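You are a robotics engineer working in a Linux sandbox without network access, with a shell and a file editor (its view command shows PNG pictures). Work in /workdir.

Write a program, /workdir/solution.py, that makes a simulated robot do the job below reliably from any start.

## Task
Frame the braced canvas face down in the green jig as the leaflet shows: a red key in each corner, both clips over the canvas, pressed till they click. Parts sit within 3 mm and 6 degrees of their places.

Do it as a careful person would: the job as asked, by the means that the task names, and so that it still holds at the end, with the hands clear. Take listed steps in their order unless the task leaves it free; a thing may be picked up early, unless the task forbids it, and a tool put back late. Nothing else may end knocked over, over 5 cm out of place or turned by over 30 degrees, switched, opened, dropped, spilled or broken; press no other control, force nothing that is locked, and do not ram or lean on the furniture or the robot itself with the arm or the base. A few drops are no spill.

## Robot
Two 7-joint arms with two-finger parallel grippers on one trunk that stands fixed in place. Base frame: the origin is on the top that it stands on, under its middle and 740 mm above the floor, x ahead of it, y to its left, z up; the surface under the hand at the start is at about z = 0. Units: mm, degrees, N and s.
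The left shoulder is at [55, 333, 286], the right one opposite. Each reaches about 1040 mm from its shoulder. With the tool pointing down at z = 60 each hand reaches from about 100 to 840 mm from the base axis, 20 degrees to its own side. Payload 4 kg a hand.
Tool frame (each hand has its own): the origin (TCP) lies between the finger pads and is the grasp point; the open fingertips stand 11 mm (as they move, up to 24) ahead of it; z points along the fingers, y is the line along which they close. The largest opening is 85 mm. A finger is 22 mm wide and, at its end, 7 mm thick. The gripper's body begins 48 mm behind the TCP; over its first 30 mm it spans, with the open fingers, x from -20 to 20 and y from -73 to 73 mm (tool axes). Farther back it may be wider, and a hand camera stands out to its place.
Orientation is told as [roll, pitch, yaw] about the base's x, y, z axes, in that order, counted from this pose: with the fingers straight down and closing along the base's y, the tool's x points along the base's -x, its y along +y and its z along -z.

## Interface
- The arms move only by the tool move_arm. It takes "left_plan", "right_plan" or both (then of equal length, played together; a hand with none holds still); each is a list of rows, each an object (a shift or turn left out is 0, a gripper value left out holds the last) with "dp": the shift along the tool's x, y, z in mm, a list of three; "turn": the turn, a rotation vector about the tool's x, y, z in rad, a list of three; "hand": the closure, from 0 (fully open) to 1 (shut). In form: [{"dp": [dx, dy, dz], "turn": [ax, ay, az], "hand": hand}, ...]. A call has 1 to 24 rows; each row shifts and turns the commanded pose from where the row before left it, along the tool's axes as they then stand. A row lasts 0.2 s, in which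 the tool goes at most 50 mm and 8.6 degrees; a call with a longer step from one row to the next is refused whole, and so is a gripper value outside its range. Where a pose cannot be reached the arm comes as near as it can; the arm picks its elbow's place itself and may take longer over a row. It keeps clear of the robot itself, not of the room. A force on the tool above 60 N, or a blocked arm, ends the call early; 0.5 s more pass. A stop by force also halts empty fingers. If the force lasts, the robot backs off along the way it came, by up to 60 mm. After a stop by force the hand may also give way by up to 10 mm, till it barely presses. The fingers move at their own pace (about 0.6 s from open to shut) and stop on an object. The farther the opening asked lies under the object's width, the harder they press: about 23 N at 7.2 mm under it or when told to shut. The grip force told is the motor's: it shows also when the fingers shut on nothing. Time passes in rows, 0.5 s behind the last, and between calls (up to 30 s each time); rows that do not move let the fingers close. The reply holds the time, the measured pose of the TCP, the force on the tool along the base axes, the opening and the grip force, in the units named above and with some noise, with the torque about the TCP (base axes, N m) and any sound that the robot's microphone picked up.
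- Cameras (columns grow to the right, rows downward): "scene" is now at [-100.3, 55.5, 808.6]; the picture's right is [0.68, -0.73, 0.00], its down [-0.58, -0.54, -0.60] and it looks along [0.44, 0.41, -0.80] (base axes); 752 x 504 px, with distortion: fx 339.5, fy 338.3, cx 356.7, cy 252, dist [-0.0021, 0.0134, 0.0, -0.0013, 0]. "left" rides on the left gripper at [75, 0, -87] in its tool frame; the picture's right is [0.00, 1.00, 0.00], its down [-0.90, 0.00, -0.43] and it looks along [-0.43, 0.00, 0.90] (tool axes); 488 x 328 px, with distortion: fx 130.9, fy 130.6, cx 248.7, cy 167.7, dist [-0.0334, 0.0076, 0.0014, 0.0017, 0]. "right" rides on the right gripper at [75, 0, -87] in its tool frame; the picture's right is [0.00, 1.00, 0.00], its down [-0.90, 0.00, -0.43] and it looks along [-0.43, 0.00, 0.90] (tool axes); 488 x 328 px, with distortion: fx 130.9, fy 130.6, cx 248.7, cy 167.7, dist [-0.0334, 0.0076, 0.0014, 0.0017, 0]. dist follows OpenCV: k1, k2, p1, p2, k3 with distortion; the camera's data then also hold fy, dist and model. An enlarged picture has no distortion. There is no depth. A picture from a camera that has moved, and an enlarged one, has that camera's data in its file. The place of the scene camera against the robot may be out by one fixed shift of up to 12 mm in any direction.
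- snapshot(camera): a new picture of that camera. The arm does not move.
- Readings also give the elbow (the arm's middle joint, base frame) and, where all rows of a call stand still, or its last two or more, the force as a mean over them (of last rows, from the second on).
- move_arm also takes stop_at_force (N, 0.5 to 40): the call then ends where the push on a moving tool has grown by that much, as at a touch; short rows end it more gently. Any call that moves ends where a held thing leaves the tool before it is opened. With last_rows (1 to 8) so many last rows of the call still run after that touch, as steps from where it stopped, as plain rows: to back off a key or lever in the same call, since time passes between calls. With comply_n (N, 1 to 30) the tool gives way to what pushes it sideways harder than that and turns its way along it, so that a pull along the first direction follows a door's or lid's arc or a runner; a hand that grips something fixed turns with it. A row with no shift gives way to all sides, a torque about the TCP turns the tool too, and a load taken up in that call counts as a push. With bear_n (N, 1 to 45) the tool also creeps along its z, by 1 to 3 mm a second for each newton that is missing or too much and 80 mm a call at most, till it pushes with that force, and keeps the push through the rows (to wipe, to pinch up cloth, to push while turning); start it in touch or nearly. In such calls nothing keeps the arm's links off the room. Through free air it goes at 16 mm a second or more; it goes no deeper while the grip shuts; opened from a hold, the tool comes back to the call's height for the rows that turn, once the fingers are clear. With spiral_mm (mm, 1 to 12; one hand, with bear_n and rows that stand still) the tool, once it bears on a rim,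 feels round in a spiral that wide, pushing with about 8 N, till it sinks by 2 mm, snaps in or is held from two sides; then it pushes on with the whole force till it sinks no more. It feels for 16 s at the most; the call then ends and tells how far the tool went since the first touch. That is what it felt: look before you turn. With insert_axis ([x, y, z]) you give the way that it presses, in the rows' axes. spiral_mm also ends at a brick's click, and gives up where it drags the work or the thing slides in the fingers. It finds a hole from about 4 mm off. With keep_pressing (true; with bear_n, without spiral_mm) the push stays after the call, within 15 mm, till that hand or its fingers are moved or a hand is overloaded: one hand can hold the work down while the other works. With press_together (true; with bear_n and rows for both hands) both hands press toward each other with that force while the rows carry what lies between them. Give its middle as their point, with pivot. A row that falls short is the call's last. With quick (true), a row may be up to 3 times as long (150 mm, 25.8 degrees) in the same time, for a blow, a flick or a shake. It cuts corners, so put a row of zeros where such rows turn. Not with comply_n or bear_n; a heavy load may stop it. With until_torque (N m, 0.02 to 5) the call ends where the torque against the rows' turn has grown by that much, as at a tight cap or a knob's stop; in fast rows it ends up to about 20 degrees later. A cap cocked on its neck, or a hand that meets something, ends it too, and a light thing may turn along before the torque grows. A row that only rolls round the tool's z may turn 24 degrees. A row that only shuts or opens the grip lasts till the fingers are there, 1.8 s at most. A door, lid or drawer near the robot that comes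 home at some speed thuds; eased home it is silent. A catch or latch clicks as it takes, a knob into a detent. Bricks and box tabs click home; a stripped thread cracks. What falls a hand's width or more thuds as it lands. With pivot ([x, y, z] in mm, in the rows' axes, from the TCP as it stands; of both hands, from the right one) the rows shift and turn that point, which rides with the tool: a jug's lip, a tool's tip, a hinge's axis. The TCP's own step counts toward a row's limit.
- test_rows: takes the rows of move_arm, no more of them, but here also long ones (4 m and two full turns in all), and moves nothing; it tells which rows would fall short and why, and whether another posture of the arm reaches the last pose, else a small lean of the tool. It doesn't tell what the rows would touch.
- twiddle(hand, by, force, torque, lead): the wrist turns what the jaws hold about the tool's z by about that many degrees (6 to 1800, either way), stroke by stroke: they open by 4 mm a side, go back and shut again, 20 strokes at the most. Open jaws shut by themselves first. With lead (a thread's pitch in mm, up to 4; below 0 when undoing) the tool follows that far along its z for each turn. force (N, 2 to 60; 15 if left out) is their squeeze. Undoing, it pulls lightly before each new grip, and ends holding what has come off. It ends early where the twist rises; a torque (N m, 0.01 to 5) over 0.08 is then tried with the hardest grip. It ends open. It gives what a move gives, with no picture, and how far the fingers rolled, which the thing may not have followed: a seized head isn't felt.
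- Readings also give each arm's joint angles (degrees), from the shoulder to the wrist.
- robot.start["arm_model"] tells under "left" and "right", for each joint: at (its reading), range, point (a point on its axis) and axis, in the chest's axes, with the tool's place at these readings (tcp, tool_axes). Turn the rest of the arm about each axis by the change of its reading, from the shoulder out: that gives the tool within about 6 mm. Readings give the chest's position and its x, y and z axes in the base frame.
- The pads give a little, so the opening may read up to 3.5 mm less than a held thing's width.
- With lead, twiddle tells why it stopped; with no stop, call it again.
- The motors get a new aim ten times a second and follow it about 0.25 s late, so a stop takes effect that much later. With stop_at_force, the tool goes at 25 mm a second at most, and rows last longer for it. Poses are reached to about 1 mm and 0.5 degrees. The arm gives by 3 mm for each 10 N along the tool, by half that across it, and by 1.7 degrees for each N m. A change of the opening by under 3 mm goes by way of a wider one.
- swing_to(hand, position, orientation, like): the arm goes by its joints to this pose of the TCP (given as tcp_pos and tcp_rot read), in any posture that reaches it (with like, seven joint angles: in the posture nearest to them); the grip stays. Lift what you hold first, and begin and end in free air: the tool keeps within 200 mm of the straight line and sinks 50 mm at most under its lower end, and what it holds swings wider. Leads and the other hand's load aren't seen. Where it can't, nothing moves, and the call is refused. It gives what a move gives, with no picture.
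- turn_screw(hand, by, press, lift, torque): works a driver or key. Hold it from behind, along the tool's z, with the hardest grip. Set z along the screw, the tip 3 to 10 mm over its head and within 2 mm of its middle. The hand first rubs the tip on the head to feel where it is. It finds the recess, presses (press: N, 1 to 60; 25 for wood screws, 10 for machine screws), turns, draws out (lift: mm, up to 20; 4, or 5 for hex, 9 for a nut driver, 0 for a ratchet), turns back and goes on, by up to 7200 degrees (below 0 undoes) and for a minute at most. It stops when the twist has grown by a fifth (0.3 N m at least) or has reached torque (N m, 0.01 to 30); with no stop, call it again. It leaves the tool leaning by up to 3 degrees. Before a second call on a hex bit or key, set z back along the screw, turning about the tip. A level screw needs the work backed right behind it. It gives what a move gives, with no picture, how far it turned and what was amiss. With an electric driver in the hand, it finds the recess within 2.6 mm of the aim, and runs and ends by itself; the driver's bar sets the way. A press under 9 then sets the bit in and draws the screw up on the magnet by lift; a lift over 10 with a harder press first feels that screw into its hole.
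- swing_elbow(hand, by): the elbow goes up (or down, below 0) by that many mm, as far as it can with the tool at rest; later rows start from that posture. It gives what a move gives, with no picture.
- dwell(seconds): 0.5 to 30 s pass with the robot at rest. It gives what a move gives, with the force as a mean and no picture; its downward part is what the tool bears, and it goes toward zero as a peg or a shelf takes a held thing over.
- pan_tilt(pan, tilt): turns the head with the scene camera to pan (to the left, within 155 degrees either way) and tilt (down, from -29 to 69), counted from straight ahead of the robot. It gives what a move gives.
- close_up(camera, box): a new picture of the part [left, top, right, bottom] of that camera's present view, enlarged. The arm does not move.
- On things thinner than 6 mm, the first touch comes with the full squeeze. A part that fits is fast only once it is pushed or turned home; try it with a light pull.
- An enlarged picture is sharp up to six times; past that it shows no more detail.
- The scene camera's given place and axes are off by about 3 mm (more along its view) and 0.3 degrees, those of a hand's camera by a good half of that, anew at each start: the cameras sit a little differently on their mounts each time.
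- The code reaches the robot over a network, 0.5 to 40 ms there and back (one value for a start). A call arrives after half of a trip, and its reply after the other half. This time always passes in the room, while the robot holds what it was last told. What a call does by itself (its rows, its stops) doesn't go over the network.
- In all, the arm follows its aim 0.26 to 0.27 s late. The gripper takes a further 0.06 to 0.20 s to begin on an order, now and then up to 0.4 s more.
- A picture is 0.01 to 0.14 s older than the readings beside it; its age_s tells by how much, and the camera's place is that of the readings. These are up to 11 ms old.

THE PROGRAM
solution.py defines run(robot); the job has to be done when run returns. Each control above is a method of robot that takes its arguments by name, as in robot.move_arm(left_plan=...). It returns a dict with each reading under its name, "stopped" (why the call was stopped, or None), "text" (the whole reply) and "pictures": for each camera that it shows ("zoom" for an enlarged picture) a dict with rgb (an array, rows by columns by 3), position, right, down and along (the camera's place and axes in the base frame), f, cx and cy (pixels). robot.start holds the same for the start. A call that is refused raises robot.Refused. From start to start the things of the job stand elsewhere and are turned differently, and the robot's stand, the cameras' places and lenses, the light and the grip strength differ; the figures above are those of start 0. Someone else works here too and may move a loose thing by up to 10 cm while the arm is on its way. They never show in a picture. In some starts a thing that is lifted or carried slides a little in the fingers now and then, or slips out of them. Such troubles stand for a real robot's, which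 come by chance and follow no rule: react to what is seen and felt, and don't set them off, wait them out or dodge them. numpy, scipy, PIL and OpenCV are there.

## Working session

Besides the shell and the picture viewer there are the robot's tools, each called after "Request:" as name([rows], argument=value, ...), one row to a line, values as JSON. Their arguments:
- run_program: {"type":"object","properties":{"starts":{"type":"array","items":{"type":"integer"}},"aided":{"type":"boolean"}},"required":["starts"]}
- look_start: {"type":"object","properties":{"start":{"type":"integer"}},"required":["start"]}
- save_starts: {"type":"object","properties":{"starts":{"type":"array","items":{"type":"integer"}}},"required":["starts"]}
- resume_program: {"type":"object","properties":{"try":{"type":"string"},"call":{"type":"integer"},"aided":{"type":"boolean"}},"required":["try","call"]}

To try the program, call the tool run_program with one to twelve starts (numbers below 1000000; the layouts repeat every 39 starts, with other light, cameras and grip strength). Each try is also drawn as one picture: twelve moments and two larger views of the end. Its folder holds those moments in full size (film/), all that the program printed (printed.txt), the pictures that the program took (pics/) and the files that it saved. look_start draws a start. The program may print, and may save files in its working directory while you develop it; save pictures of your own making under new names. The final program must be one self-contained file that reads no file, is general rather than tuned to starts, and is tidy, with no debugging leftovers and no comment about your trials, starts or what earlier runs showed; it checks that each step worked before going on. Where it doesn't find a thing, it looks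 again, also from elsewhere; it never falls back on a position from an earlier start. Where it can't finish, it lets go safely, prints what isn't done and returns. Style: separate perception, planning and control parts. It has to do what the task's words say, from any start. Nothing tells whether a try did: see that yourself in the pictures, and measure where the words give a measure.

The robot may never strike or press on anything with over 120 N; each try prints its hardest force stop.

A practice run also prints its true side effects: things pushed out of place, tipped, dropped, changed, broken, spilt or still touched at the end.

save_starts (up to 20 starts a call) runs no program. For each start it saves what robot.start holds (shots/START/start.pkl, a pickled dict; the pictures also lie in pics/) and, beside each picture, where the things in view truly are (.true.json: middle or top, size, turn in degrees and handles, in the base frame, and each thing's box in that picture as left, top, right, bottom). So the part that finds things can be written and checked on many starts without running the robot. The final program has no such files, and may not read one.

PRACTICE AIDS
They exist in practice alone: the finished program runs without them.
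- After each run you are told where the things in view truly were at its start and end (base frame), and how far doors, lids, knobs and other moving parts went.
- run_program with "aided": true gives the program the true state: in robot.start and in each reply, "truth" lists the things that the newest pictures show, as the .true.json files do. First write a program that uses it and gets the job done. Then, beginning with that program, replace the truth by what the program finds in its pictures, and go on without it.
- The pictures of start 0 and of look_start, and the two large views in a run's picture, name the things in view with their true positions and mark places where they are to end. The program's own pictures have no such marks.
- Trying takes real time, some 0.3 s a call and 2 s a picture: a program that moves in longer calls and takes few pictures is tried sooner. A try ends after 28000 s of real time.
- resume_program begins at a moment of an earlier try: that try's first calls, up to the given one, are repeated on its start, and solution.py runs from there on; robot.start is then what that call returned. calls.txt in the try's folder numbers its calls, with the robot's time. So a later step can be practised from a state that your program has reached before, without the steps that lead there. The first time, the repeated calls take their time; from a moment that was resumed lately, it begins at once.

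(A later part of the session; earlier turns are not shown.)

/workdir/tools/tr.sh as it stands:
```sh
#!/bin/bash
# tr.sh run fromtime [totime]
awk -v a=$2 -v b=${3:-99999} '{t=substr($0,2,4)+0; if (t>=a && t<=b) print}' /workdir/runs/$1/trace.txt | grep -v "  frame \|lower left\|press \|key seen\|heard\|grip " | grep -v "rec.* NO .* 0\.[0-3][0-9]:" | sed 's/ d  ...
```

Request:
run_program(starts=[329,330,331,332,333,334,335,336,337,338,339,340], aided=true)

```text
start 329: the program ran to its end; ended at 445 s after 324 calls; force stops 0; side effects: none; picture: runs/043_start329/film.png
truly, at the start (base frame, mm): long frame moulding middle [262.0, 155.0, 15.0], turned -8.0 degrees; butterfly key middle [574.0, 194.0, 8.0], turned -20.0 degrees; short frame moulding middle [115.0, -182.0, 11.0], turned -42.0 degrees; butterfly key middle [34.0, 136.0, 8.0], turned 81.0 degrees; long frame moulding middle [274.0, 230.0, 15.0], turned 0.0 degrees; butterfly key middle [79.0, 35.0, 8.0], turned 13.0 degrees; short frame moulding middle [291.0, -328.0, 11.0], turned -175.0 degrees; butterfly key middle [406.0, 419.0, 8.0], turned 4.0 degrees; braced canvas middle [321.0, -453.0, 8.0], turned 6.0 degrees; canvas clip middle [184.0, 437.0, 8.0], turned -112.0 degrees; canvas clip middle [253.0, 378.0, 8.0], turned 68.0 degrees; picture frame leaflet middle [576.0, -111.0, 133.0], turned -97.0 degrees
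truly, at the end (base frame, mm): long frame moulding middle [216.0, -51.0, 27.0], turned -90.0 degrees; butterfly key middle [377.0, 56.0, 26.0], turned -45.0 degrees; short frame moulding middle [295.0, -155.0, 23.0], turned 0.0 degrees; butterfly key middle [213.0, 56.0, 26.0], turned 45.0 degrees; long frame moulding middle [373.0, -51.0, 27.0], turned 90.0 degrees; butterfly key middle [212.0, -158.0, 26.0], turned -45.0 degrees; short frame moulding middle [295.0, 53.0, 23.0], turned 180.0 degrees; butterfly key middle [376.0, -158.0, 26.0], turned -134.0 degrees; braced canvas middle [293.0, -51.0, 26.0], turned 90.0 degrees; canvas clip middle [227.0, -51.0, 42.0], turned -90.0 degrees; canvas clip middle [362.0, -51.0, 42.0], turned 89.0 degrees
[ 444|322] The frame is finished.
[ 445|324] END verdict worst 1.6 mm 1.0 deg dz 0.5 not there or unseen: []
[ 445|324] END real 860 cpu 54 pics 135 fitted 11

start 330: the program ran to its end; ended at 431 s after 301 calls; force stops 0; side effects: none; picture: runs/043_start330/film.png
truly, at the start (base frame, mm): long frame moulding middle [508.0, 356.0, 15.0], turned -44.0 degrees; butterfly key middle [381.0, 509.0, 8.0], turned 142.0 degrees; short frame moulding middle [187.0, 111.0, 11.0], turned 136.0 degrees; butterfly key middle [645.0, 403.0, 8.0], turned -47.0 degrees; long frame moulding middle [558.0, 412.0, 15.0], turned -43.0 degrees; butterfly key middle [670.0, 589.0, 8.0], turned -171.0 degrees; short frame moulding middle [138.0, -20.0, 11.0], turned 138.0 degrees; butterfly key middle [566.0, 578.0, 8.0], turned 177.0 degrees; braced canvas middle [103.0, -139.0, 8.0], turned -46.0 degrees; canvas clip middle [227.0, 398.0, 8.0], turned 91.0 degrees; canvas clip middle [437.0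, 637.0, 8.0], turned -157.0 degrees; picture frame leaflet middle [561.0, 60.0, 133.0], turned -138.0 degrees
truly, at the end (base frame, mm): long frame moulding middle [406.0, 161.0, 27.0], turned 45.0 degrees; butterfly key middle [332.0, 83.0, 26.0], turned -2.0 degrees; short frame moulding middle [277.0, 143.0, 23.0], turned -45.0 degrees; long frame moulding middle [295.0, 272.0, 27.0], turned -135.0 degrees; butterfly key middle [217.0, 199.0, 26.0], turned -91.0 degrees; short frame moulding middle [424.0, 290.0, 23.0], turned 135.0 degrees; butterfly key middle [368.0, 350.0, 26.0], turned 177.0 degrees; braced canvas middle [351.0, 217.0, 26.0], turned 45.0 degrees; canvas clip middle [303.0, 264.0, 42.0], turned -135.0 degrees; canvas clip middle [398.0, 169.0, 42.0], turned 45.0 degrees
[ 430|299] The frame is finished.
[ 431|301] END verdict worst 1.5 mm 3.1 deg dz 0.5 not there or unseen: []
[ 431|301] END real 773 cpu 36 pics 122 fitted 11

start 331: the program ran to its end; ended at 1300 s after 656 calls; force stops 0; side effects: none; picture: runs/043_start331/film.png
truly, at the start (base frame, mm): long frame moulding middle [295.0, 111.0, 15.0], turned 1.0 degrees; butterfly key middle [280.0, 60.0, 8.0], turned -148.0 degrees; short frame moulding middle [385.0, -312.0, 11.0], turned 179.0 degrees; butterfly key middle [68.0, 179.0, 8.0], turned -111.0 degrees; long frame moulding middle [244.0, 186.0, 15.0], turned -3.0 degrees; butterfly key middle [193.0, 400.0, 8.0], turned 157.0 degrees; short frame moulding middle [326.0, -381.0, 11.0], turned 180.0 degrees; butterfly key middle [176.0, 267.0, 8.0], turned -178.0 degrees; braced canvas middle [307.0, -507.0, 8.0], turned 170.0 degrees; canvas clip middle [117.0, -14.0, 8.0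], turned 62.0 degrees; canvas clip middle [461.0, 306.0, 8.0], turned -33.0 degrees; picture frame leaflet middle [609.0, -30.0, 133.0], turned -88.0 degrees
truly, at the end (base frame, mm): long frame moulding middle [216.0, -101.0, 27.0], turned -90.0 degrees; butterfly key middle [213.0, -208.0, 26.0], turned 133.0 degrees; short frame moulding middle [295.0, 4.0, 23.0], turned -180.0 degrees; butterfly key middle [214.0, 7.0, 26.0], turned -135.0 degrees; long frame moulding middle [374.0, 122.0, 15.0], turned 136.0 degrees; butterfly key middle [453.0, 49.0, 14.0], turned -89.0 degrees; short frame moulding middle [294.0, -205.0, 23.0], turned 0.0 degrees; butterfly key middle [299.0, 199.0, 14.0], turned -179.0 degrees; braced canvas middle [298.0, -87.0, 31.0], turned -87.0 degrees; canvas clip middle [367.0, 114.0, 30.0], turned 138.0 degrees; canvas clip middle [227.0, -101.0, 45.0], turned -91.0 degrees
[1290|652] Giving up: the fingers came down on something at a clip
[1299|654] Not fitted: 1 x clip
[1300|656] END verdict worst 13.6 mm 3.0 deg dz 5.0 not there or unseen: ['long moulding', 'key', 'key', 'clip']
[1300|656] END real 2051 cpu 512 pics 315 fitted 10

start 332: the program ran to its end; ended at 487 s after 355 calls; force stops 0; side effects: none; picture: runs/043_start332/film.png
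truly, at the start (base frame, mm): long frame moulding middle [71.0, 560.0, 15.0], turned -98.0 degrees; butterfly key middle [381.0, 677.0, 8.0], turned -120.0 degrees; short frame moulding middle [350.0, 311.0, 11.0], turned 171.0 degrees; butterfly key middle [300.0, 662.0, 8.0], turned 92.0 degrees; long frame moulding middle [235.0, 795.0, 15.0], turned -10.0 degrees; butterfly key middle [266.0, 970.0, 8.0], turned -56.0 degrees; short frame moulding middle [443.0, 210.0, 11.0], turned 172.0 degrees; butterfly key middle [189.0, 663.0, 8.0], turned 63.0 degrees; braced canvas middle [251.0, 75.0, 8.0], turned 0.0 degrees; canvas clip middle [361.0, 723.0, 8.0], turned -112.0 degrees; grooved post middle [264.0, -169.0, 79.0], turned 180.0 degrees; square pot rim middle [230.0, -63.0, 9.0], turned -90.0 degrees; grooved post middle [206.0, -169.0, 79.0], turned 180.0 degrees; grooved post middle [264.0, -227.0, 79.0], turned 180.0 degrees; grooved post middle [206.0, -227.0, 79.0], turned 180.0 degrees; post block middle [235.0, -198.0, 12.0], turned -90.0 degrees
truly, at the end (base frame, mm): long frame moulding middle [216.0, 500.0, 27.0], turned -90.0 degrees; short frame moulding middle [296.0, 604.0, 23.0], turned 180.0 degrees; butterfly key middle [378.0, 606.0, 26.0], turned 135.0 degrees; long frame moulding middle [374.0, 499.0, 27.0], turned 90.0 degrees; butterfly key middle [377.0, 392.0, 26.0], turned -137.0 degrees; short frame moulding middle [295.0, 396.0, 23.0], turned 0.0 degrees; butterfly key middle [213.0, 393.0, 26.0], turned 136.0 degrees; braced canvas middle [294.0, 499.0, 26.0], turned 90.0 degrees; canvas clip middle [227.0, 500.0, 42.0], turned -89.0 degrees; canvas clip middle [363.0, 499.0, 42.0], turned 89.0 degrees
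[ 485|353] The frame is finished.
[ 486|355] END verdict worst 1.9 mm 3.2 deg dz 0.5 not there or unseen: []
[ 486|355] END real 915 cpu 75 pics 153 fitted 11

start 333: the program ran to its end; ended at 451 s after 322 calls; force stops 0; side effects: none; picture: runs/043_start333/film.png
truly, at the start (base frame, mm): long frame moulding middle [307.0, 600.0, 15.0], turned 1.0 degrees; butterfly key middle [235.0, 839.0, 8.0], turned 17.0 degrees; short frame moulding middle [145.0, 215.0, 11.0], turned 169.0 degrees; butterfly key middle [147.0, 532.0, 8.0], turned -98.0 degrees; long frame moulding middle [68.0, 692.0, 15.0], turned 3.0 degrees; butterfly key middle [274.0, 675.0, 8.0], turned 54.0 degrees; short frame moulding middle [238.0, 134.0, 11.0], turned -177.0 degrees; butterfly key middle [431.0, 777.0, 8.0], turned 79.0 degrees; braced canvas middle [251.0, -19.0, 8.0], turned 1.0 degrees; canvas clip middle [282.0, 749.0, 8.0], turned -169.0 degrees; canvas clip middle [260.0, 800.0, 8.0], turned -100.0 degrees; grooved post middle [264.0, -269.0, 79.0], turned 180.0 degrees; square pot rim middle [230.0, -163.0, 9.0], turned -90.0 degrees; grooved post middle [206.0, -269.0, 79.0], turned 180.0 degrees; grooved post middle [264.0, -327.0, 79.0], turned 180.0 degrees; grooved post middle [206.0, -327.0, 79.0], turned 180.0 degrees
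truly, at the end (base frame, mm): long frame moulding middle [374.0, 400.0, 27.0], turned 90.0 degrees; butterfly key middle [377.0, 507.0, 26.0], turned -45.0 degrees; short frame moulding middle [295.0, 297.0, 23.0], turned 0.0 degrees; butterfly key middle [213.0, 294.0, 26.0], turned -45.0 degrees; long frame moulding middle [217.0, 401.0, 27.0], turned -90.0 degrees; butterfly key middle [213.0, 508.0, 26.0], turned 44.0 degrees; short frame moulding middle [295.0, 504.0, 23.0], turned 180.0 degrees; butterfly key middle [377.0, 293.0, 26.0], turned 44.0 degrees; braced canvas middle [295.0, 400.0, 26.0], turned 90.0 degrees; canvas clip middle [363.0, 400.0, 42.0], turned 90.0 degrees; canvas clip middle [228.0, 401.0, 42.0], turned -90.0 degrees
[ 449|320] The frame is finished.
[ 451|322] END verdict worst 1.1 mm 0.9 deg dz 0.5 not there or unseen: []
[ 451|322] END real 797 cpu 49 pics 140 fitted 11

start 334: the program ran to its end; ended at 482 s after 350 calls; force stops 0; side effects: none; picture: runs/043_start334/film.png
truly, at the start (base frame, mm): long frame moulding middle [261.0, 183.0, 15.0], turned 9.0 degrees; butterfly key middle [345.0, 383.0, 8.0], turned -159.0 degrees; short frame moulding middle [245.0, -199.0, 11.0], turned 176.0 degrees; butterfly key middle [217.0, 326.0, 8.0], turned 1.0 degrees; long frame moulding middle [232.0, 530.0, 15.0], turned 13.0 degrees; butterfly key middle [121.0, 100.0, 8.0], turned 63.0 degrees; short frame moulding middle [332.0, -290.0, 11.0], turned -11.0 degrees; butterfly key middle [436.0, 276.0, 8.0], turned 74.0 degrees; braced canvas middle [249.0, -412.0, 8.0], turned -4.0 degrees; canvas clip middle [58.0, 193.0, 8.0], turned 147.0 degrees; canvas clip middle [304.0, 260.0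, 8.0], turned -4.0 degrees; picture frame leaflet middle [595.0, -58.0, 133.0], turned -84.0 degrees
truly, at the end (base frame, mm): long frame moulding middle [217.0, 0.0, 27.0], turned -90.0 degrees; butterfly key middle [377.0, 108.0, 26.0], turned 135.0 degrees; short frame moulding middle [295.0, 104.0, 23.0], turned -180.0 degrees; butterfly key middle [213.0, -108.0, 26.0], turned -45.0 degrees; long frame moulding middle [373.0, 1.0, 27.0], turned 90.0 degrees; butterfly key middle [213.0, 107.0, 26.0], turned 45.0 degrees; short frame moulding middle [295.0, -104.0, 23.0], turned 0.0 degrees; butterfly key middle [376.0, -107.0, 26.0], turned 45.0 degrees; braced canvas middle [295.0, 1.0, 26.0], turned 90.0 degrees; canvas clip middle [362.0, 1.0, 42.0], turned 90.0 degrees; canvas clip middle [228.0, 0.0, 42.0], turned -90.0 degrees
[ 481|348] The frame is finished.
[ 482|350] END verdict worst 1.3 mm 0.1 deg dz 0.5 not there or unseen: []
[ 482|350] END real 883 cpu 55 pics 142 fitted 11

start 335: the program ran to its end; ended at 474 s after 333 calls; force stops 0; side effects: none; picture: runs/043_start335/film.png
truly, at the start (base frame, mm): long frame moulding middle [290.0, 184.0, 15.0], turned 2.0 degrees; butterfly key middle [171.0, 345.0, 8.0], turned -41.0 degrees; short frame moulding middle [65.0, -139.0, 11.0], turned -169.0 degrees; butterfly key middle [243.0, 378.0, 8.0], turned -76.0 degrees; long frame moulding middle [295.0, 282.0, 15.0], turned -3.0 degrees; butterfly key middle [396.0, 386.0, 8.0], turned -136.0 degrees; short frame moulding middle [349.0, -268.0, 11.0], turned -180.0 degrees; butterfly key middle [442.0, 367.0, 8.0], turned -100.0 degrees; braced canvas middle [403.0, -424.0, 8.0], turned 33.0 degrees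; canvas clip middle [347.0, 451.0, 8.0], turned -2.0 degrees; picture frame leaflet middle [596.0, 80.0, 133.0], turned -86.0 degrees
truly, at the end (base frame, mm): long frame moulding middle [374.0, -1.0, 27.0], turned 90.0 degrees; butterfly key middle [214.0, -108.0, 26.0], turned -45.0 degrees; short frame moulding middle [296.0, 103.0, 23.0], turned -180.0 degrees; butterfly key middle [214.0, 106.0, 26.0], turned -135.0 degrees; long frame moulding middle [217.0, 0.0, 27.0], turned -90.0 degrees; butterfly key middle [377.0, 107.0, 26.0], turned 135.0 degrees; short frame moulding middle [295.0, -105.0, 23.0], turned 0.0 degrees; butterfly key middle [377.0, -108.0, 26.0], turned -134.0 degrees; braced canvas middle [295.0, 0.0, 26.0], turned 90.0 degrees; canvas clip middle [363.0, -1.0, 42.0], turned 91.0 degrees; canvas clip middle [228.0, 0.0, 42.0], turned -89.0 degrees
[ 472|331] The frame is finished.
[ 474|333] END verdict worst 1.2 mm 1.2 deg dz 0.5 not there or unseen: []
[ 474|333] END real 862 cpu 47 pics 133 fitted 11

start 336: the program ran to its end; ended at 480 s after 343 calls; force stops 0; side effects: none; picture: runs/043_start336/film.png
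truly, at the start (base frame, mm): long frame moulding middle [207.0, 496.0, 15.0], turned -171.0 degrees; short frame moulding middle [122.0, 138.0, 11.0], turned -10.0 degrees; butterfly key middle [261.0, 758.0, 8.0], turned -118.0 degrees; long frame moulding middle [312.0, 585.0, 15.0], turned -4.0 degrees; butterfly key middle [149.0, 661.0, 8.0], turned -75.0 degrees; short frame moulding middle [200.0, 27.0, 11.0], turned 1.0 degrees; butterfly key middle [454.0, 268.0, 8.0], turned -149.0 degrees; braced canvas middle [316.0, -120.0, 8.0], turned -7.0 degrees; canvas clip middle [286.0, 682.0, 8.0], turned 77.0 degrees; canvas clip middle [365.0, 685.0, 8.0], turned 56.0 degrees; square pot rim middle [230.0, -263.0, 9.0], turned -90.0 degrees; grooved post middle [264.0, -369.0, 79.0], turned 180.0 degrees; picture frame leaflet middle [596.0, 360.0, 133.0], turned -91.0 degrees
truly, at the end (base frame, mm): long frame moulding middle [217.0, 299.0, 27.0], turned -90.0 degrees; butterfly key middle [377.0, 192.0, 26.0], turned 45.0 degrees; short frame moulding middle [296.0, 195.0, 23.0], turned 0.0 degrees; butterfly key middle [377.0, 406.0, 26.0], turned 136.0 degrees; long frame moulding middle [374.0, 299.0, 27.0], turned 90.0 degrees; butterfly key middle [214.0, 192.0, 26.0], turned -44.0 degrees; short frame moulding middle [296.0, 403.0, 23.0], turned -180.0 degrees; butterfly key middle [214.0, 406.0, 26.0], turned 45.0 degrees; braced canvas middle [296.0, 299.0, 26.0], turned 90.0 degrees; canvas clip middle [228.0, 299.0, 42.0], turned -90.0 degrees; canvas clip middle [363.0, 299.0, 42.0], turned 90.0 degrees
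[ 478|341] The frame is finished.
[ 480|343] END verdict worst 1.3 mm 1.0 deg dz 0.5 not there or unseen: []
[ 480|343] END real 919 cpu 62 pics 152 fitted 11

start 337: the program ran to its end; ended at 506 s after 338 calls; force stops 0; side effects: none; picture: runs/043_start337/film.png
truly, at the start (base frame, mm): long frame moulding middle [113.0, -62.0, 15.0], turned -99.0 degrees; butterfly key middle [260.0, 405.0, 8.0], turned 19.0 degrees; short frame moulding middle [241.0, -303.0, 11.0], turned 176.0 degrees; butterfly key middle [215.0, 332.0, 8.0], turned -94.0 degrees; long frame moulding middle [139.0, 230.0, 15.0], turned 7.0 degrees; butterfly key middle [149.0, 339.0, 8.0], turned -36.0 degrees; short frame moulding middle [220.0, -387.0, 11.0], turned -175.0 degrees; butterfly key middle [349.0, 302.0, 8.0], turned 65.0 degrees; braced canvas middle [403.0, -515.0, 8.0], turned -12.0 degrees; canvas clip middle [324.0, 193.0, 8.0], turned 95.0 degrees; canvas clip middle [406.0, 353.0, 8.0], turned 173.0 degrees; picture frame leaflet middle [527.0, -44.0, 133.0], turned -82.0 degrees
truly, at the end (base frame, mm): long frame moulding middle [216.0, -99.0, 27.0], turned -90.0 degrees; butterfly key middle [376.0, -208.0, 26.0], turned 45.0 degrees; short frame moulding middle [294.0, 4.0, 23.0], turned -180.0 degrees; butterfly key middle [376.0, 7.0, 26.0], turned -45.0 degrees; long frame moulding middle [373.0, -101.0, 27.0], turned 90.0 degrees; butterfly key middle [213.0, -207.0, 26.0], turned -46.0 degrees; short frame moulding middle [294.0, -204.0, 23.0], turned 0.0 degrees; butterfly key middle [213.0, 8.0, 26.0], turned 45.0 degrees; braced canvas middle [293.0, -100.0, 26.0], turned 90.0 degrees; canvas clip middle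 [362.0, -101.0, 42.0], turned 89.0 degrees; canvas clip middle [227.0, -99.0, 42.0], turned -90.0 degrees
[ 505|336] The frame is finished.
[ 506|338] END verdict worst 1.7 mm 0.9 deg dz 0.5 not there or unseen: []
[ 506|338] END real 893 cpu 49 pics 132 fitted 11

start 338: the program ran to its end; ended at 640 s after 434 calls; force stops 0; side effects: none; picture: runs/043_start338/film.png
truly, at the start (base frame, mm): long frame moulding middle [207.0, 575.0, 15.0], turned -2.0 degrees; butterfly key middle [448.0, 652.0, 8.0], turned 2.0 degrees; short frame moulding middle [232.0, 218.0, 11.0], turned -178.0 degrees; butterfly key middle [85.0, 633.0, 8.0], turned 61.0 degrees; long frame moulding middle [151.0, 824.0, 15.0], turned -1.0 degrees; butterfly key middle [449.0, 456.0, 8.0], turned 79.0 degrees; short frame moulding middle [167.0, 85.0, 11.0], turned -153.0 degrees; butterfly key middle [74.0, 691.0, 8.0], turned -89.0 degrees; braced canvas middle [458.0, -43.0, 8.0], turned 1.0 degrees; canvas clip middle [244.0, 689.0, 8.0], turned 127.0 degrees; canvas clip middle [381.0, 653.0, 8.0], turned -108.0 degrees; grooved post middle [264.0, -269.0, 79.0], turned 180.0 degrees; square pot rim middle [230.0, -163.0, 9.0], turned -90.0 degrees; grooved post middle [206.0, -269.0, 79.0], turned 180.0 degrees; grooved post middle [264.0, -327.0, 79.0], turned 180.0 degrees; grooved post middle [206.0, -327.0, 79.0], turned 180.0 degrees
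truly, at the end (base frame, mm): long frame moulding middle [217.0, 401.0, 27.0], turned -90.0 degrees; butterfly key middle [213.0, 508.0, 26.0], turned 44.0 degrees; short frame moulding middle [295.0, 504.0, 23.0], turned 180.0 degrees; butterfly key middle [377.0, 507.0, 26.0], turned -46.0 degrees; long frame moulding middle [374.0, 399.0, 27.0], turned 90.0 degrees; butterfly key middle [213.0, 293.0, 26.0], turned -48.0 degrees; short frame moulding middle [294.0, 296.0, 23.0], turned 0.0 degrees; butterfly key middle [376.0, 292.0, 26.0], turned 44.0 degrees; braced canvas middle [294.0, 401.0, 26.0], turned 90.0 degrees; canvas clip middle [363.0, 399.0, 42.0], turned 87.0 degrees; canvas clip middle [228.0, 401.0, 42.0], turned -89.0 degrees
[ 639|432] The frame is finished.
[ 640|434] END verdict worst 2.0 mm 3.0 deg dz 0.5 not there or unseen: []
[ 640|434] END real 1115 cpu 73 pics 177 fitted 11

start 339: the program ran to its end; ended at 1039 s after 560 calls; force stops 0; side effects: none; picture: runs/043_start339/film.png
truly, at the start (base frame, mm): long frame moulding middle [60.0, 547.0, 15.0], turned -102.0 degrees; butterfly key middle [491.0, 737.0, 8.0], turned 117.0 degrees; short frame moulding middle [242.0, 306.0, 11.0], turned -10.0 degrees; butterfly key middle [242.0, 664.0, 8.0], turned 0.0 degrees; long frame moulding middle [204.0, 798.0, 15.0], turned -175.0 degrees; butterfly key middle [224.0, 910.0, 8.0], turned -66.0 degrees; short frame moulding middle [275.0, 216.0, 11.0], turned 180.0 degrees; butterfly key middle [475.0, 801.0, 8.0], turned 13.0 degrees; braced canvas middle [393.0, 73.0, 8.0], turned -113.0 degrees; canvas clip middle [226.0, 989.0, 8.0], turned 128.0 degrees; grooved post middle [264.0,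 -169.0, 79.0], turned 180.0 degrees; grooved post middle [206.0, -169.0, 79.0], turned 180.0 degrees; square pot rim middle [230.0, -63.0, 9.0], turned -90.0 degrees; grooved post middle [264.0, -227.0, 79.0], turned 180.0 degrees; grooved post middle [206.0, -227.0, 79.0], turned 180.0 degrees; post block middle [235.0, -198.0, 12.0], turned -90.0 degrees
truly, at the end (base frame, mm): long frame moulding middle [216.0, 500.0, 27.0], turned -90.0 degrees; butterfly key middle [213.0, 393.0, 26.0], turned 137.0 degrees; short frame moulding middle [295.0, 396.0, 23.0], turned 0.0 degrees; butterfly key middle [377.0, 608.0, 26.0], turned -45.0 degrees; long frame moulding middle [374.0, 501.0, 27.0], turned 90.0 degrees; butterfly key middle [213.0, 607.0, 26.0], turned -136.0 degrees; short frame moulding middle [296.0, 604.0, 23.0], turned -180.0 degrees; butterfly key middle [377.0, 394.0, 26.0], turned 45.0 degrees; braced canvas middle [294.0, 500.0, 26.0], turned -90.0 degrees; canvas clip middle [227.0, 500.0, 42.0], turned -89.0 degrees; canvas clip middle [363.0, 501.0, 42.0], turned 90.0 degrees
[ 673|418] REFUSED swing_to was refused: it found no way there; nothing moved
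[ 816|464] REFUSED swing_to was refused: it found no way there; nothing moved
[ 935|502] REFUSED swing_to was refused: it found no way there; nothing moved
[1038|555] The frame is finished.
[1039|557] END verdict worst 1.3 mm 2.0 deg dz 0.5 not there or unseen: []
[1039|557] END real 1613 cpu 245 pics 213 fitted 11

start 340: the program ran to its end; ended at 496 s after 330 calls; force stops 0; side effects: none; picture: runs/043_start340/film.png
truly, at the start (base frame, mm): long frame moulding middle [344.0, 353.0, 15.0], turned 17.0 degrees; butterfly key middle [-4.0, 164.0, 8.0], turned -147.0 degrees; short frame moulding middle [229.0, -238.0, 11.0], turned -178.0 degrees; butterfly key middle [92.0, 251.0, 8.0], turned 121.0 degrees; long frame moulding middle [241.0, 160.0, 15.0], turned 170.0 degrees; butterfly key middle [138.0, 325.0, 8.0], turned 92.0 degrees; short frame moulding middle [263.0, -338.0, 11.0], turned -172.0 degrees; butterfly key middle [-57.0, 94.0, 8.0], turned 84.0 degrees; braced canvas middle [212.0, -472.0, 8.0], turned -12.0 degrees; canvas clip middle [18.0, 88.0, 8.0], turned -70.0 degrees; canvas clip middle [194.0, 452.0, 8.0], turned 163.0 degrees; picture frame leaflet middle [504.0, -48.0, 133.0], turned -95.0 degrees
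truly, at the end (base frame, mm): long frame moulding middle [274.0, -50.0, 27.0], turned 90.0 degrees; butterfly key middle [114.0, 58.0, 26.0], turned -135.0 degrees; short frame moulding middle [196.0, 54.0, 23.0], turned 180.0 degrees; butterfly key middle [114.0, -157.0, 26.0], turned -45.0 degrees; long frame moulding middle [117.0, -50.0, 27.0], turned -90.0 degrees; butterfly key middle [277.0, 57.0, 26.0], turned 134.0 degrees; short frame moulding middle [195.0, -154.0, 23.0], turned 0.0 degrees; butterfly key middle [276.0, -158.0, 26.0], turned 44.0 degrees; braced canvas middle [194.0, -50.0, 26.0], turned -90.0 degrees; canvas clip middle [128.0, -50.0, 42.0], turned -89.0 degrees; canvas clip middle [263.0, -50.0, 42.0], turned 91.0 degrees
[ 495|328] The frame is finished.
[ 496|330] END verdict worst 1.3 mm 1.0 deg dz 0.5 not there or unseen: []
[ 496|330] END real 855 cpu 48 pics 127 fitted 11
```

```bash
cd /workdir; grep -n "FITTED canvas" runs/043_start331/trace.txt | head -2; tools/tr.sh 043_start331 0 1400 | sed -n '/FITTED canvas/,$p' | cut -c1-165 | grep -v "route" | head -130
```

```text
108:[ 417|283] FITTED canvas 0 (0.6 -1.2 0.0|179.9) 109
[ 417|283] FITTED canvas 0 (0.6 -1.2 0.0|179.9) 109
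[ 417|283] PLAN clip right (126.4 -19.2 0.0|62.1) -> 1 (371.6 -99.8 34.0|90.0) lean 0 gc 1.0 open 34 cost 1.7 3.1s
[ 424|286]   rec clip OK (127.3 -19.7 0.0|62.1) 0.80:0.80  [110]
[ 435|292]   inhand clip 0.73:0.73 (0.2 0.1 0.4|0.1 0.1 2.5) [111]
[ 444|299]   rec clip OK (373.6 -100.6 34.0|94.2) 0.80:0.80  [113]
[ 444|299] Setback: a clip sits too far off its place
[ 444|299] PLAN clip right (373.6 -100.6 34.0|94.2) -> 1 (374.2 -100.8 34.0|89.9) lean 0 gc 0.5 open 34 cost 1.1 1.7s
[ 451|302]   rec clip OK (373.5 -100.5 34.0|94.5) 0.77:0.77 alt 0.51 0.28 0.38 0.33 0.31 0.41 0.43 0.27 0.35 [114]
[ 463|308]   inhand clip 0.72:0.72 (0.2 -0.1 0.7|0.0 -0.1 -0.5) [115]
[ 465|310]   poise touched
[ 466|311] Setback: a clip did not go into its place
[ 467|313]   inhand clip 0.68:0.68 (-0.6 0.2 0.5|0.0 -0.1 -0.6) [117]
[ 470|315]   poise touched
[ 471|316] Setback: a clip did not go into its place
[ 474|318]   inhand clip 0.65:0.65 (-0.3 0.0 0.7|-0.1 -0.0 -2.8) [119]
[ 480|321] PLAN clip right (362.5 115.8 0.0|135.0) -> 1 (374.2 -100.8 34.0|89.9) lean 0 gc 0.5 open 34 cost 1.0 2.3s
[ 484|324]   rec clip1 NO (352.0 110.5 0.0|41.9) 0.47:0.47 alt 0.38 0.44 0.34 0.41 [120]
[ 484|324] Setback: a clip is not where it was seen
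[ 484|327]   rec clip2 OK (377.9 93.1 0.0|46.6) 0.50:0.50 alt 0.38 0.38 0.34 0.29 [123]
[ 484|328]   rec clip OK (389.7 68.8 0.0|45.2) 0.76:0.76  [124]
[ 484|329]   rec clip2 NO (288.9 215.5 0.0|-3.4) 0.41:0.41 alt 0.30 0.34 0.27 0.33 [125]
[ 484|330]   rec clip1 NO (352.0 110.5 0.0|42.0) 0.48:0.48 alt 0.37 0.46 0.38 0.40 [126]
[ 502|331] see [362.5 117.    0. ] 148 right 127
[ 502|334]   rec clip4 NO (363.0 108.2 0.0|-131.6) 0.40:0.40 alt 0.39 0.41 0.43 0.38 [129]
[ 502|335]   rec clip2 NO (364.8 105.7 0.0|-45.9) 0.43:0.43 alt 0.39 0.29 0.38 0.38 [130]
[ 502|336]   rec clip1 NO (404.8 87.8 0.0|-132.2) 0.42:0.42 alt 0.22 0.43 0.29 0.30 [131]
[ 522|337] see [362.5 117.    0. ] 148 right 132
[ 522|341]   rec clip OK (374.3 111.9 0.0|135.3) 0.50:0.50 alt 0.32 0.47 0.33 0.37 [135]
[ 522|341] PLAN clip right (374.3 111.9 0.0|135.3) -> 1 (374.2 -100.8 34.0|89.9) lean 0 gc 0.0 open 34 cost 0.8 1.1s
[ 541|343]   rec clip NO (375.6 127.8 0.0|135.1) 0.42:0.42 alt 0.43 0.36 0.35 0.29 [136]
[ 541|343] Setback: a clip is not where it was seen
[ 541|346]   rec clip NO (375.6 127.8 0.0|135.5) 0.40:0.40 alt 0.42 0.34 0.35 0.30 [139]
[ 541|349]   rec clip1 NO (377.1 129.8 0.0|132.1) 0.42:0.42 alt 0.33 0.41 0.37 0.31 [142]
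[ 564|352] see [374.1 111.8   0. ] 146 right 145
[ 564|357]   rec clip2 OK (539.5 173.5 0.0|-82.1) 0.81:0.81 alt 0.61 0.37 0.46 0.50 [149]
[ 564|358]   rec clip2 OK (537.9 173.1 0.0|-82.0) 0.81:0.81  [150]
[ 564|359]   rec clip2 NO (337.2 101.8 0.0|-138.0) 0.46:0.46 alt 0.26 0.41 0.26 0.23 [151]
[ 588|361] see [374.1 111.8   0. ] 146 right 153
[ 588|365]   rec clip2 NO (371.4 123.6 0.0|-42.2) 0.49:0.49 alt 0.46 0.38 0.42 0.40 [156]
[ 588|366]   rec clip2 NO (310.6 167.7 0.0|43.0) 0.47:0.47 alt 0.36 0.31 0.31 0.28 [157]
[ 588|367]   rec clip2 OK (234.2 33.7 24.7|87.4) 0.58:0.58 alt 0.35 0.35 0.54 0.37 0.59 0.42 0.44 0.32 0.41 [158]
[ 588|368]   rec clip2 OK (360.3 33.2 24.3|87.9 t2) 0.61:0.61 alt 0.38 0.40 0.37 0.38 0.35 0.50 0.42 0.34 0.42 [159]
[ 622|373]   rec clip OK (382.0 118.4 0.0|136.8) 0.84:0.84  [162]
[ 622|373] PLAN clip left (449.2 294.2 0.0|-33.3) -> 0 (215.5 -100.6 34.0|-90.1) lean 0 gc 0.0 open 34 cost 1.9 1.1s
[ 638|376]   rec clip OK (454.6 295.8 0.0|-32.7) 0.76:0.76  [163]
[ 649|382]   inhand clip 0.74:0.74 (1.0 -0.2 -0.1|-0.0 -0.1 1.1) [164]
[ 664|394]   rec clip OK (214.6 -101.7 34.0|-90.9) 0.75:0.75  [167]
[ 664|394] FITTED clip 0 (1.6 -1.3 0.0|-0.9) 167
[ 664|394] PLAN clip left (382.0 118.4 0.0|136.8) -> 1 (374.2 -100.8 34.0|89.9) lean 0 gc 0.0 open 34 cost 1.4 0.7s
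[ 676|397]   rec clip NO (374.1 126.8 0.0|135.3) 0.42:0.42 alt 0.40 0.36 0.32 0.31 [168]
[ 676|397] Setback: a clip is not where it was seen
[ 676|400]   rec clip1 NO (374.6 127.8 0.0|131.9) 0.40:0.40 alt 0.42 0.35 0.34 0.27 [171]
[ 676|401]   rec clip NO (374.0 126.5 0.0|135.1) 0.41:0.41 alt 0.34 0.39 0.36 0.25 [172]
[ 676|403]   rec clip1 OK (360.5 33.2 24.7|-90.6) 0.58:0.58 alt 0.45 0.32 0.34 0.57 0.42 0.42 0.33 0.40 [174]
[ 676|404]   rec clip1 OK (360.5 33.3 24.7|-90.1) 0.60:0.60 alt 0.47 0.55 0.37 0.38 0.54 0.42 0.38 0.37 0.39 [175]
[ 704|405] see [380.9 119.    0. ] 150 left 176
[ 704|410]   rec clip2 NO (326.9 112.1 0.0|-137.4) 0.42:0.42 alt 0.16 0.38 0.22 0.21 [180]
[ 704|411]   rec clip1 OK (365.6 34.0 24.7|-90.8) 0.56:0.56 alt 0.30 0.36 0.35 0.43 0.38 0.41 0.34 0.32 0.32 [181]
[ 704|412]   rec clip2 NO (429.9 90.0 0.0|43.0) 0.41:0.41 alt 0.17 0.41 0.17 0.23 [182]
[ 730|414] see [380.9 119.    0. ] 150 left 184
[ 730|418]   rec clip NO (368.6 125.3 0.0|134.0) 0.49:0.49 alt 0.44 0.34 0.38 0.43 [187]
[ 730|419]   rec clip2 OK (235.6 32.4 24.2|-91.2 t3) 0.70:0.70 alt 0.70 0.41 0.49 0.69 0.67 0.45 0.41 0.38 0.43 [188]
[ 730|420]   rec clip1 OK (229.3 33.0 24.7|90.1) 0.66:0.66 alt 0.20 0.35 0.53 0.69 0.61 0.44 0.44 0.38 0.45 [189]
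[ 730|421]   rec clip1 OK (361.3 33.0 24.7|-92.1) 0.66:0.66 alt 0.32 0.66 0.55 0.44 0.39 0.42 [190]
[ 730|422]   rec clip2 OK (361.6 33.4 24.2|88.9 t2) 0.64:0.64 alt 0.55 0.25 0.34 0.72 0.65 0.34 0.44 0.28 0.43 [191]
[ 730|423]   rec clip1 NO (343.9 119.4 0.0|42.8) 0.48:0.48 alt 0.38 0.48 0.34 0.44 [192]
[ 763|428]   rec clip OK (382.2 118.1 0.0|136.8) 0.84:0.84  [195]
[ 763|428] PLAN clip left (382.2 118.1 0.0|136.8) -> 1 (374.2 -100.8 34.0|89.9) lean 0 gc 0.0 open 34 cost 2.1 0.6s
[ 780|430]   rec clip NO (374.1 126.5 0.0|135.2) 0.41:0.41 alt 0.41 0.35 0.33 0.32 [196]
[ 780|430] Setback: a clip is not where it was seen
[ 780|434]   rec clip1 NO (375.1 128.5 0.0|132.4) 0.41:0.41 alt 0.41 0.35 0.33 0.28 [200]
[ 780|435]   rec clip NO (374.0 126.5 0.0|135.1) 0.41:0.41 alt 0.33 0.40 0.33 0.31 [201]
[ 780|436]   rec clip NO (373.8 126.1 0.0|134.5) 0.40:0.40 alt 0.34 0.39 0.36 0.25 [202]
[ 780|437]   rec clip1 OK (360.4 33.0 24.7|-89.8) 0.59:0.59 alt 0.47 0.56 0.37 0.40 0.52 0.41 0.46 0.37 0.41 [203]
[ 806|439] see [381.4 118.5   0. ] 151 left 205
[ 806|444]   rec clip2 NO (331.4 117.1 0.0|-137.5) 0.45:0.45 alt 0.20 0.39 0.23 0.22 [209]
[ 806|445]   rec clip2 OK (400.4 19.6 24.3|0.4 t3) 0.51:0.51 alt 0.47 0.41 0.46 0.39 0.75 0.48 0.78 0.31 0.41 [210]
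[ 806|446]   rec clip2 NO (440.1 79.1 0.0|42.8) 0.42:0.42 alt 0.28 0.42 0.20 0.25 [211]
[ 828|448] see [381.4 118.5   0. ] 151 left 213
[ 828|452]   rec clip NO (367.7 125.5 0.0|135.5) 0.47:0.47 alt 0.45 0.34 0.38 0.44 [216]
[ 828|453]   rec clip2 OK (235.6 32.4 24.4|-91.2 t3) 0.71:0.71 alt 0.70 0.41 0.49 0.68 0.68 0.42 0.44 0.40 0.44 [217]
[ 828|455]   rec clip2 OK (227.2 32.5 24.4|-91.0 t2) 0.68:0.68 alt 0.50 0.22 0.35 0.69 0.47 0.46 0.38 0.46 [219]
[ 828|456]   rec clip1 OK (361.2 33.0 24.7|-91.9) 0.66:0.66 alt 0.31 0.66 0.54 0.44 0.38 0.39 0.44 [220]
[ 828|457]   rec clip NO (367.2 125.5 0.0|136.2) 0.46:0.46 alt 0.38 0.44 0.35 0.42 [221]
[ 856|462]   rec clip OK (382.2 118.1 0.0|136.8) 0.84:0.84  [224]
[ 856|462] PLAN clip left (382.2 118.1 0.0|136.8) -> 1 (374.2 -100.8 34.0|89.9) lean 0 gc 0.0 open 34 cost 2.4 0.6s
[ 870|464]   rec clip NO (374.1 126.8 0.0|135.4) 0.41:0.41 alt 0.40 0.37 0.34 0.32 [225]
[ 870|464] Setback: a clip is not where it was seen
[ 870|467]   rec clip1 NO (374.4 127.7 0.0|132.1) 0.40:0.40 alt 0.42 0.35 0.33 0.28 [228]
[ 870|468]   rec clip1 NO (364.4 29.2 12.0|87.3) 0.65:0.65 alt 0.36 0.33 0.32 0.43 0.43 0.41 0.27 0.42 [229]
[ 870|470]   rec clip1 OK (360.4 33.3 24.7|91.4) 0.61:0.61 alt 0.48 0.52 0.38 0.40 0.54 0.41 0.34 0.37 0.29 [231]
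[ 894|471] see [382.1 118.6   0. ] 150 left 232
[ 894|474]   rec clip NO (358.2 126.7 0.0|136.4) 0.40:0.40 alt 0.33 0.31 0.37 0.36 [234]
[ 894|476]   rec clip2 OK (400.5 19.6 24.3|0.4 t3) 0.51:0.51 alt 0.49 0.41 0.47 0.39 0.72 0.48 0.68 0.28 0.29 [236]
[ 894|477]   rec clip2 NO (331.6 116.9 0.0|-137.4) 0.44:0.44 alt 0.21 0.39 0.23 0.22 [237]
[ 894|478]   rec clip2 NO (439.9 79.1 0.0|42.8) 0.42:0.42 alt 0.28 0.42 0.20 0.26 [238]
[ 914|480] see [382.1 118.6   0. ] 150 left 240
[ 914|484]   rec clip NO (368.3 125.8 0.0|134.8) 0.48:0.48 alt 0.42 0.34 0.38 0.43 [243]
[ 914|485]   rec clip2 OK (217.7 32.2 12.0|-89.8) 0.71:0.71 alt 0.50 0.27 0.34 0.65 0.46 0.46 0.38 0.46 [244]
[ 914|486]   rec clip1 OK (361.6 33.4 24.7|-92.0) 0.66:0.66 alt 0.32 0.65 0.43 0.43 0.30 0.38 0.44 [245]
[ 914|487]   rec clip NO (369.0 125.0 0.0|136.9) 0.46:0.46 alt 0.34 0.44 0.39 0.43 [246]
[ 940|492]   rec clip OK (382.2 118.1 0.0|136.8) 0.84:0.84  [249]
[ 940|492] PLAN clip left (382.2 118.1 0.0|136.8) -> 1 (374.2 -100.8 34.0|89.9) lean 0 gc 0.2 open 34 cost 2.6 0.9s
[ 955|494]   rec clip2 OK (366.9 107.0 0.0|43.9) 0.51:0.51 alt 0.43 0.33 0.36 0.32 [250]
[ 955|495]   rec clip2 OK (366.7 106.8 0.0|44.1) 0.50:0.50 alt 0.43 0.34 0.37 0.32 [251]
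[ 962|496] see [375.4 110.8   5. ] 1 left 252
[ 962|497]   rec clip2 NO (371.7 127.5 0.0|-142.0) 0.40:0.40 alt 0.27 0.38 0.27 0.30 [252]
[ 968|498] see [375.4 110.8   5. ] 1 left 253
[ 968|499]   rec clip OK (365.0 127.5 0.0|133.5) 0.51:0.51 alt 0.38 0.49 0.33 0.34 [253]
[ 968|499] PLAN clip left (365.0 127.5 0.0|133.5) -> 1 (374.2 -100.8 34.0|89.9) lean 0 gc 0.2 open 34 cost 2.0 0.9s
[ 971|501]   rec clip NO (371.5 129.3 0.0|130.7) 0.42:0.42 alt 0.35 0.30 0.38 0.31 [254]
[ 976|503] Setback: the fingers came down on something at a clip
[ 978|504] PLAN clip left (365.0 127.5 0.0|133.5) -> 1 (374.2 -100.8 34.0|89.9) lean 0 gc 0.0 open 34 cost 1.0 0.7s
[ 980|506]   rec clip2 NO (376.8 127.6 0.0|-44.3) 0.44:0.44 alt 0.40 0.40 0.32 0.33 [255]
[ 980|507]   rec clip2 NO (376.9 127.8 0.0|-44.3) 0.44:0.44 alt 0.41 0.37 0.33 0.32 [256]
[ 987|508] see [357.8 120.6   5. ] 1 left 257
[ 987|509]   rec clip NO (362.2 126.3 0.0|138.3) 0.41:0.41 alt 0.36 0.34 0.35 0.35 [257]
[ 993|510] see [357.8 120.6   5. ] 1 left 258
[ 993|511]   rec clip NO (371.6 124.8 0.0|133.4) 0.49:0.49 alt 0.52 0.42 0.42 0.40 [258]
[1000|515]   rec clip OK (382.3 118.1 0.0|136.9) 0.83:0.83  [260]
[1000|515] PLAN clip left (382.3 118.1 0.0|136.9) -> 1 (374.2 -100.8 34.0|89.9) lean 0 gc 0.2 open 34 cost 3.1 0.7s
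[1008|519] Setback: the fingers came down on something at a clip
[1010|520] PLAN clip left (382.3 118.1 0.0|136.9) -> 1 (374.2 -100.8 34.0|89.9) lean 0 gc 0.2 open 34 cost 1.8 0.7s
[1014|523]   rec clip NO (376.2 122.7 0.0|135.5) 0.40:0.40 alt 0.34 0.40 0.35 0.36 [263]
[1021|524] see [375.4 110.8   5. ] 1 left 264
[1021|525]   rec clip2 OK (366.5 105.7 0.0|42.0) 0.51:0.51 alt 0.40 0.33 0.37 0.32 [264]
[1027|526] see [375.4 110.8   5. ] 1 left 265
[1027|527]   rec clip NO (372.9 122.3 0.0|131.9) 0.49:0.49 alt 0.42 0.48 0.42 0.41 [265]
[1035|531]   rec clip OK (382.1 118.3 0.0|136.9) 0.84:0.84  [267]
[1035|531] PLAN clip right (382.1 118.3 0.0|136.9) -> 1 (374.2 -100.8 34.0|89.9) lean 0 gc 0.8 open 34 cost 3.5 1.5s
```

```bash
cd /workdir; sed -n '284,312p' runs/043_start331/calls.txt | cut -c1-200; grep -n "" runs/043_start331/trace.txt | sed -n '109,124p' | cut -c1-170; cat src/70_control.py
```

```text
284 423.1 s swing_to
285 424.0 s move_arm
286 424.0 s close_up
287 425.5 s move_arm
288 427.8 s move_arm
289 429.1 s move_arm
290 430.9 s move_arm
291 435.1 s swing_to
292 435.1 s close_up
293 435.6 s close_up
294 437.8 s move_arm
295 438.6 s swing_to
296 441.3 s move_arm
297 442.4 s move_arm
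298 443.7 s move_arm
299 443.7 s close_up
300 449.9 s swing_to
301 450.8 s move_arm
302 450.8 s close_up
303 456.6 s move_arm
304 459.1 s move_arm
305 460.4 s move_arm
306 461.9 s move_arm
307 462.9 s swing_to
308 462.9 s close_up
309 463.3 s close_up
310 465.4 s move_arm
311 466.5 s move_arm
312 467.3 s swing_to
109:[ 417|283] PLAN clip right (126.4 -19.2 0.0|62.1) -> 1 (371.6 -99.8 34.0|90.0) lean 0 gc 1.0 open 34 cost 1.7 3.1s
110:[ 424|286]   rec clip OK (127.3 -19.7 0.0|62.1) d (-0.0 -1.1 0.0|-0.1) 0.80:0.80  [110]
111:[ 429|289]   grip 15.7 F 27 err [ 1.3 -1.   0. ]
112:[ 435|292]   inhand clip 0.73:0.73 (0.2 0.1 0.4|0.1 0.1 2.5) [111]
113:[ 435|293]   frame (0.4 -0.4 0.0|-0.0) (-0.6 -1.3 0.0|-0.0) (-0.7 -0.3 0.0|-0.1) (-1.2 -0.4 0.0|0.0) [112]
114:[ 441|296]     heard: snap
115:[ 441|296]   lower left -0.0 part-seat (0.1 0.3 -0.0|0.1 -0.1 0.1) F [-0.3 -0.2  1. ]
116:[ 444|299]   rec clip OK (373.6 -100.6 34.0|94.2) d (0.2 0.6 0.0|4.2) 0.80:0.80  [113]
117:[ 444|299] Setback: a clip sits too far off its place
118:[ 444|299] PLAN clip right (373.6 -100.6 34.0|94.2) -> 1 (374.2 -100.8 34.0|89.9) lean 0 gc 0.5 open 34 cost 1.1 1.7s
119:[ 451|302]   rec clip OK (373.5 -100.5 34.0|94.5) d (0.1 0.2 0.0|0.4) 0.77:0.77 alt 0.51 0.28 0.38 0.33 0.31 0.41 0.43 0.27 0.35 [114]
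120:[ 460|305]   grip 15.8 F 27 err [ 0.4 -0.2  0.9]
121:[ 463|308]   inhand clip 0.72:0.72 (0.2 -0.1 0.7|0.0 -0.1 -0.5) [115]
122:[ 463|309]   frame (0.4 -0.4 0.0|-0.0) (-0.6 -1.3 0.0|-0.0) (-0.7 -0.3 0.0|-0.1) (-1.2 -0.4 0.0|0.0) [116]
123:[ 465|310]   poise touched
124:[ 466|311] Setback: a clip did not go into its place


# ======================================================================================
# Control, part 1: the arms
# ======================================================================================

ROWS_PER_CALL = 24
ROW_TURN = 7 * DEG


class Blocked(Trouble):
    """The arm met something that it should not have."""


class NoWay(Trouble):
    """There is no way to a posture, or the robot would not go it."""


class Rig:
    """The robot, with its latest readings."""

    def __init__(self, robot):
        self.robot = robot
        self.reading = robot.start
        self.arms = [Arm(self, side) for side in ("left", "right")]

    def call(self, control, **arguments):
        try:
            reply = getattr(self.robot, control)(**arguments)
        except self.robot.Refused as refusal:
            raise NoWay(f"{control} was refused: {refusal}") from None
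        if "left_tcp_pos" in reply:
            self.reading = reply
        return reply

    def arm(self, side):
        return next(arm for arm in self.arms if arm.side == side)

    def other(self, arm):
        return self.arms[arm is self.arms[0]]


class Arm:
    """Moves one arm, and keeps track of the pose that it was last told to hold."""

    def __init__(self, rig, side):
        self.rig, self.side = rig, side
        self.chain = Chain(rig.reading["arm_model"][side], rig.reading["chest position"])
        self.aim = self.pose
        self.load = None
        self.heard_click = False

    def read(self, name):
        return self.rig.reading[f"{self.side}_{name}"]

    @property
    def pose(self):
        return tool_pose(self.read("tcp_pos"), self.read("tcp_rot"))

    @property
    def posture(self):
        return np.array(self.read("joint angles")) * DEG

    @property
    def opening(self):
        return float(np.clip(self.read("grip_width"), 0, FULL_OPENING))

    @property
    def downward(self):
        """Straight down, in the tool's axes."""
        return (-UP @ self.aim[:3, :3]).tolist()

    def body(self, with_hand=True):
        return self.chain.body(self.posture, self.opening, with_hand)

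    def holds(self):
        return self.opening > 5

    def tool_for(self, pose):
        """The tool pose that gives the held part this pose."""
        return pose @ inverse(self.load.in_tool)

    def swing(self, posture, pose=None):
        """Goes by the joints, which also ends more exactly than rows do."""
        pose = self.chain.tools(posture)[0] if pose is None else pose
        reply = self.rig.call("swing_to", hand=self.side, position=place_of(pose).tolist(),
                              orientation=roll_pitch_yaw(pose), like=(posture / DEG).tolist())
        self.aim = self.pose if reply["stopped"] else pose
        if reply["stopped"]:
            raise Blocked(reply["stopped"])

    def raise_elbow(self):
        """Brings the elbow up as far as it goes; the hand stays where it is."""
        with suppress(NoWay):
            self.rig.call("swing_elbow", hand=self.side, by=200)

    def trim(self, pose):
        """Goes the last few millimetres to a pose as exactly as the arm can."""
        for _ in range(2):
            self.swing(self.chain.settle(self.posture[None], pose)[0][0], pose)
            distance, angle = gap_between(self.pose, pose)
            if distance < 0.6 and angle < 0.3 * DEG:
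                break

    def play(self, rows, **options):
        reply = self.rig.call("move_arm", **{f"{self.side}_plan": rows}, **options)
        self.heard_click |= bool(re.search(r"heard:.*(snap|click)", reply["text"]))
        return reply["stopped"]

    def line(self, pose, step=20.0, touch=None, rest=1, **options):
        """Goes straight to the pose, or till it pushes with `touch` newtons; tells whether it touched."""
        start, change = self.aim, inverse(self.aim) @ pose
        shift, turn = place_of(change), turn_of(change)
        count = int(np.ceil(max(norm(shift) / step, norm(turn) / ROW_TURN, 1)))
        rows = [{"dp": (shift @ rigid(turn=turn * i / count)[:3, :3] / count).tolist(), "turn": (turn / count).tolist()}
                for i in range(count)] + [{}] * rest
        options.update({"stop_at_force": touch} if touch else {})
        for first in range(0, len(rows), ROWS_PER_CALL):
            stopped = self.play(rows[first:first + ROWS_PER_CALL], **options)
            if stopped and "as much as was asked" in stopped:
                share = apply(inverse(start), place_of(self.pose)) @ shift / max(shift @ shift, 1e-6)
                self.aim = start @ rigid(share * shift, np.clip(share, 0, 1) * turn)
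                return True
            if stopped:
                self.aim = self.pose
                raise Blocked(stopped)
        self.aim = pose
        return False

    def spiral(self, force, width):
        """Bears straight down and feels round in a spiral till the tool sinks."""
        stopped = self.play([{}], bear_n=force, spiral_mm=width, insert_axis=self.downward)
        self.aim = self.pose
        if stopped and not self.holds():
            raise Blocked(stopped)

    def sweep(self, shift, width):
        """Shifts briskly, and opens the fingers to a width just after setting off."""
        rows = [{"dp": (shift @ self.aim[:3, :3] / 4).tolist()} for _ in range(4)] + [{}]
        rows[1]["hand"] = float(1 - width / FULL_OPENING)
        stopped = self.play(rows)
        self.aim = self.pose if stopped else shifted(self.aim, shift)
        if stopped:
            raise Blocked(stopped)

    def rise(self, by, step=15.0):
        self.line(shifted(self.aim, by * UP), step)

    def open_to(self, width):
        if abs(self.opening - width) > 1.5:
            self.play([{"hand": float(np.clip(1 - width / FULL_OPENING, 0, 1))}])

    def grip(self):
        self.play([{"hand": 1.0}, {}])
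        return self.opening
```

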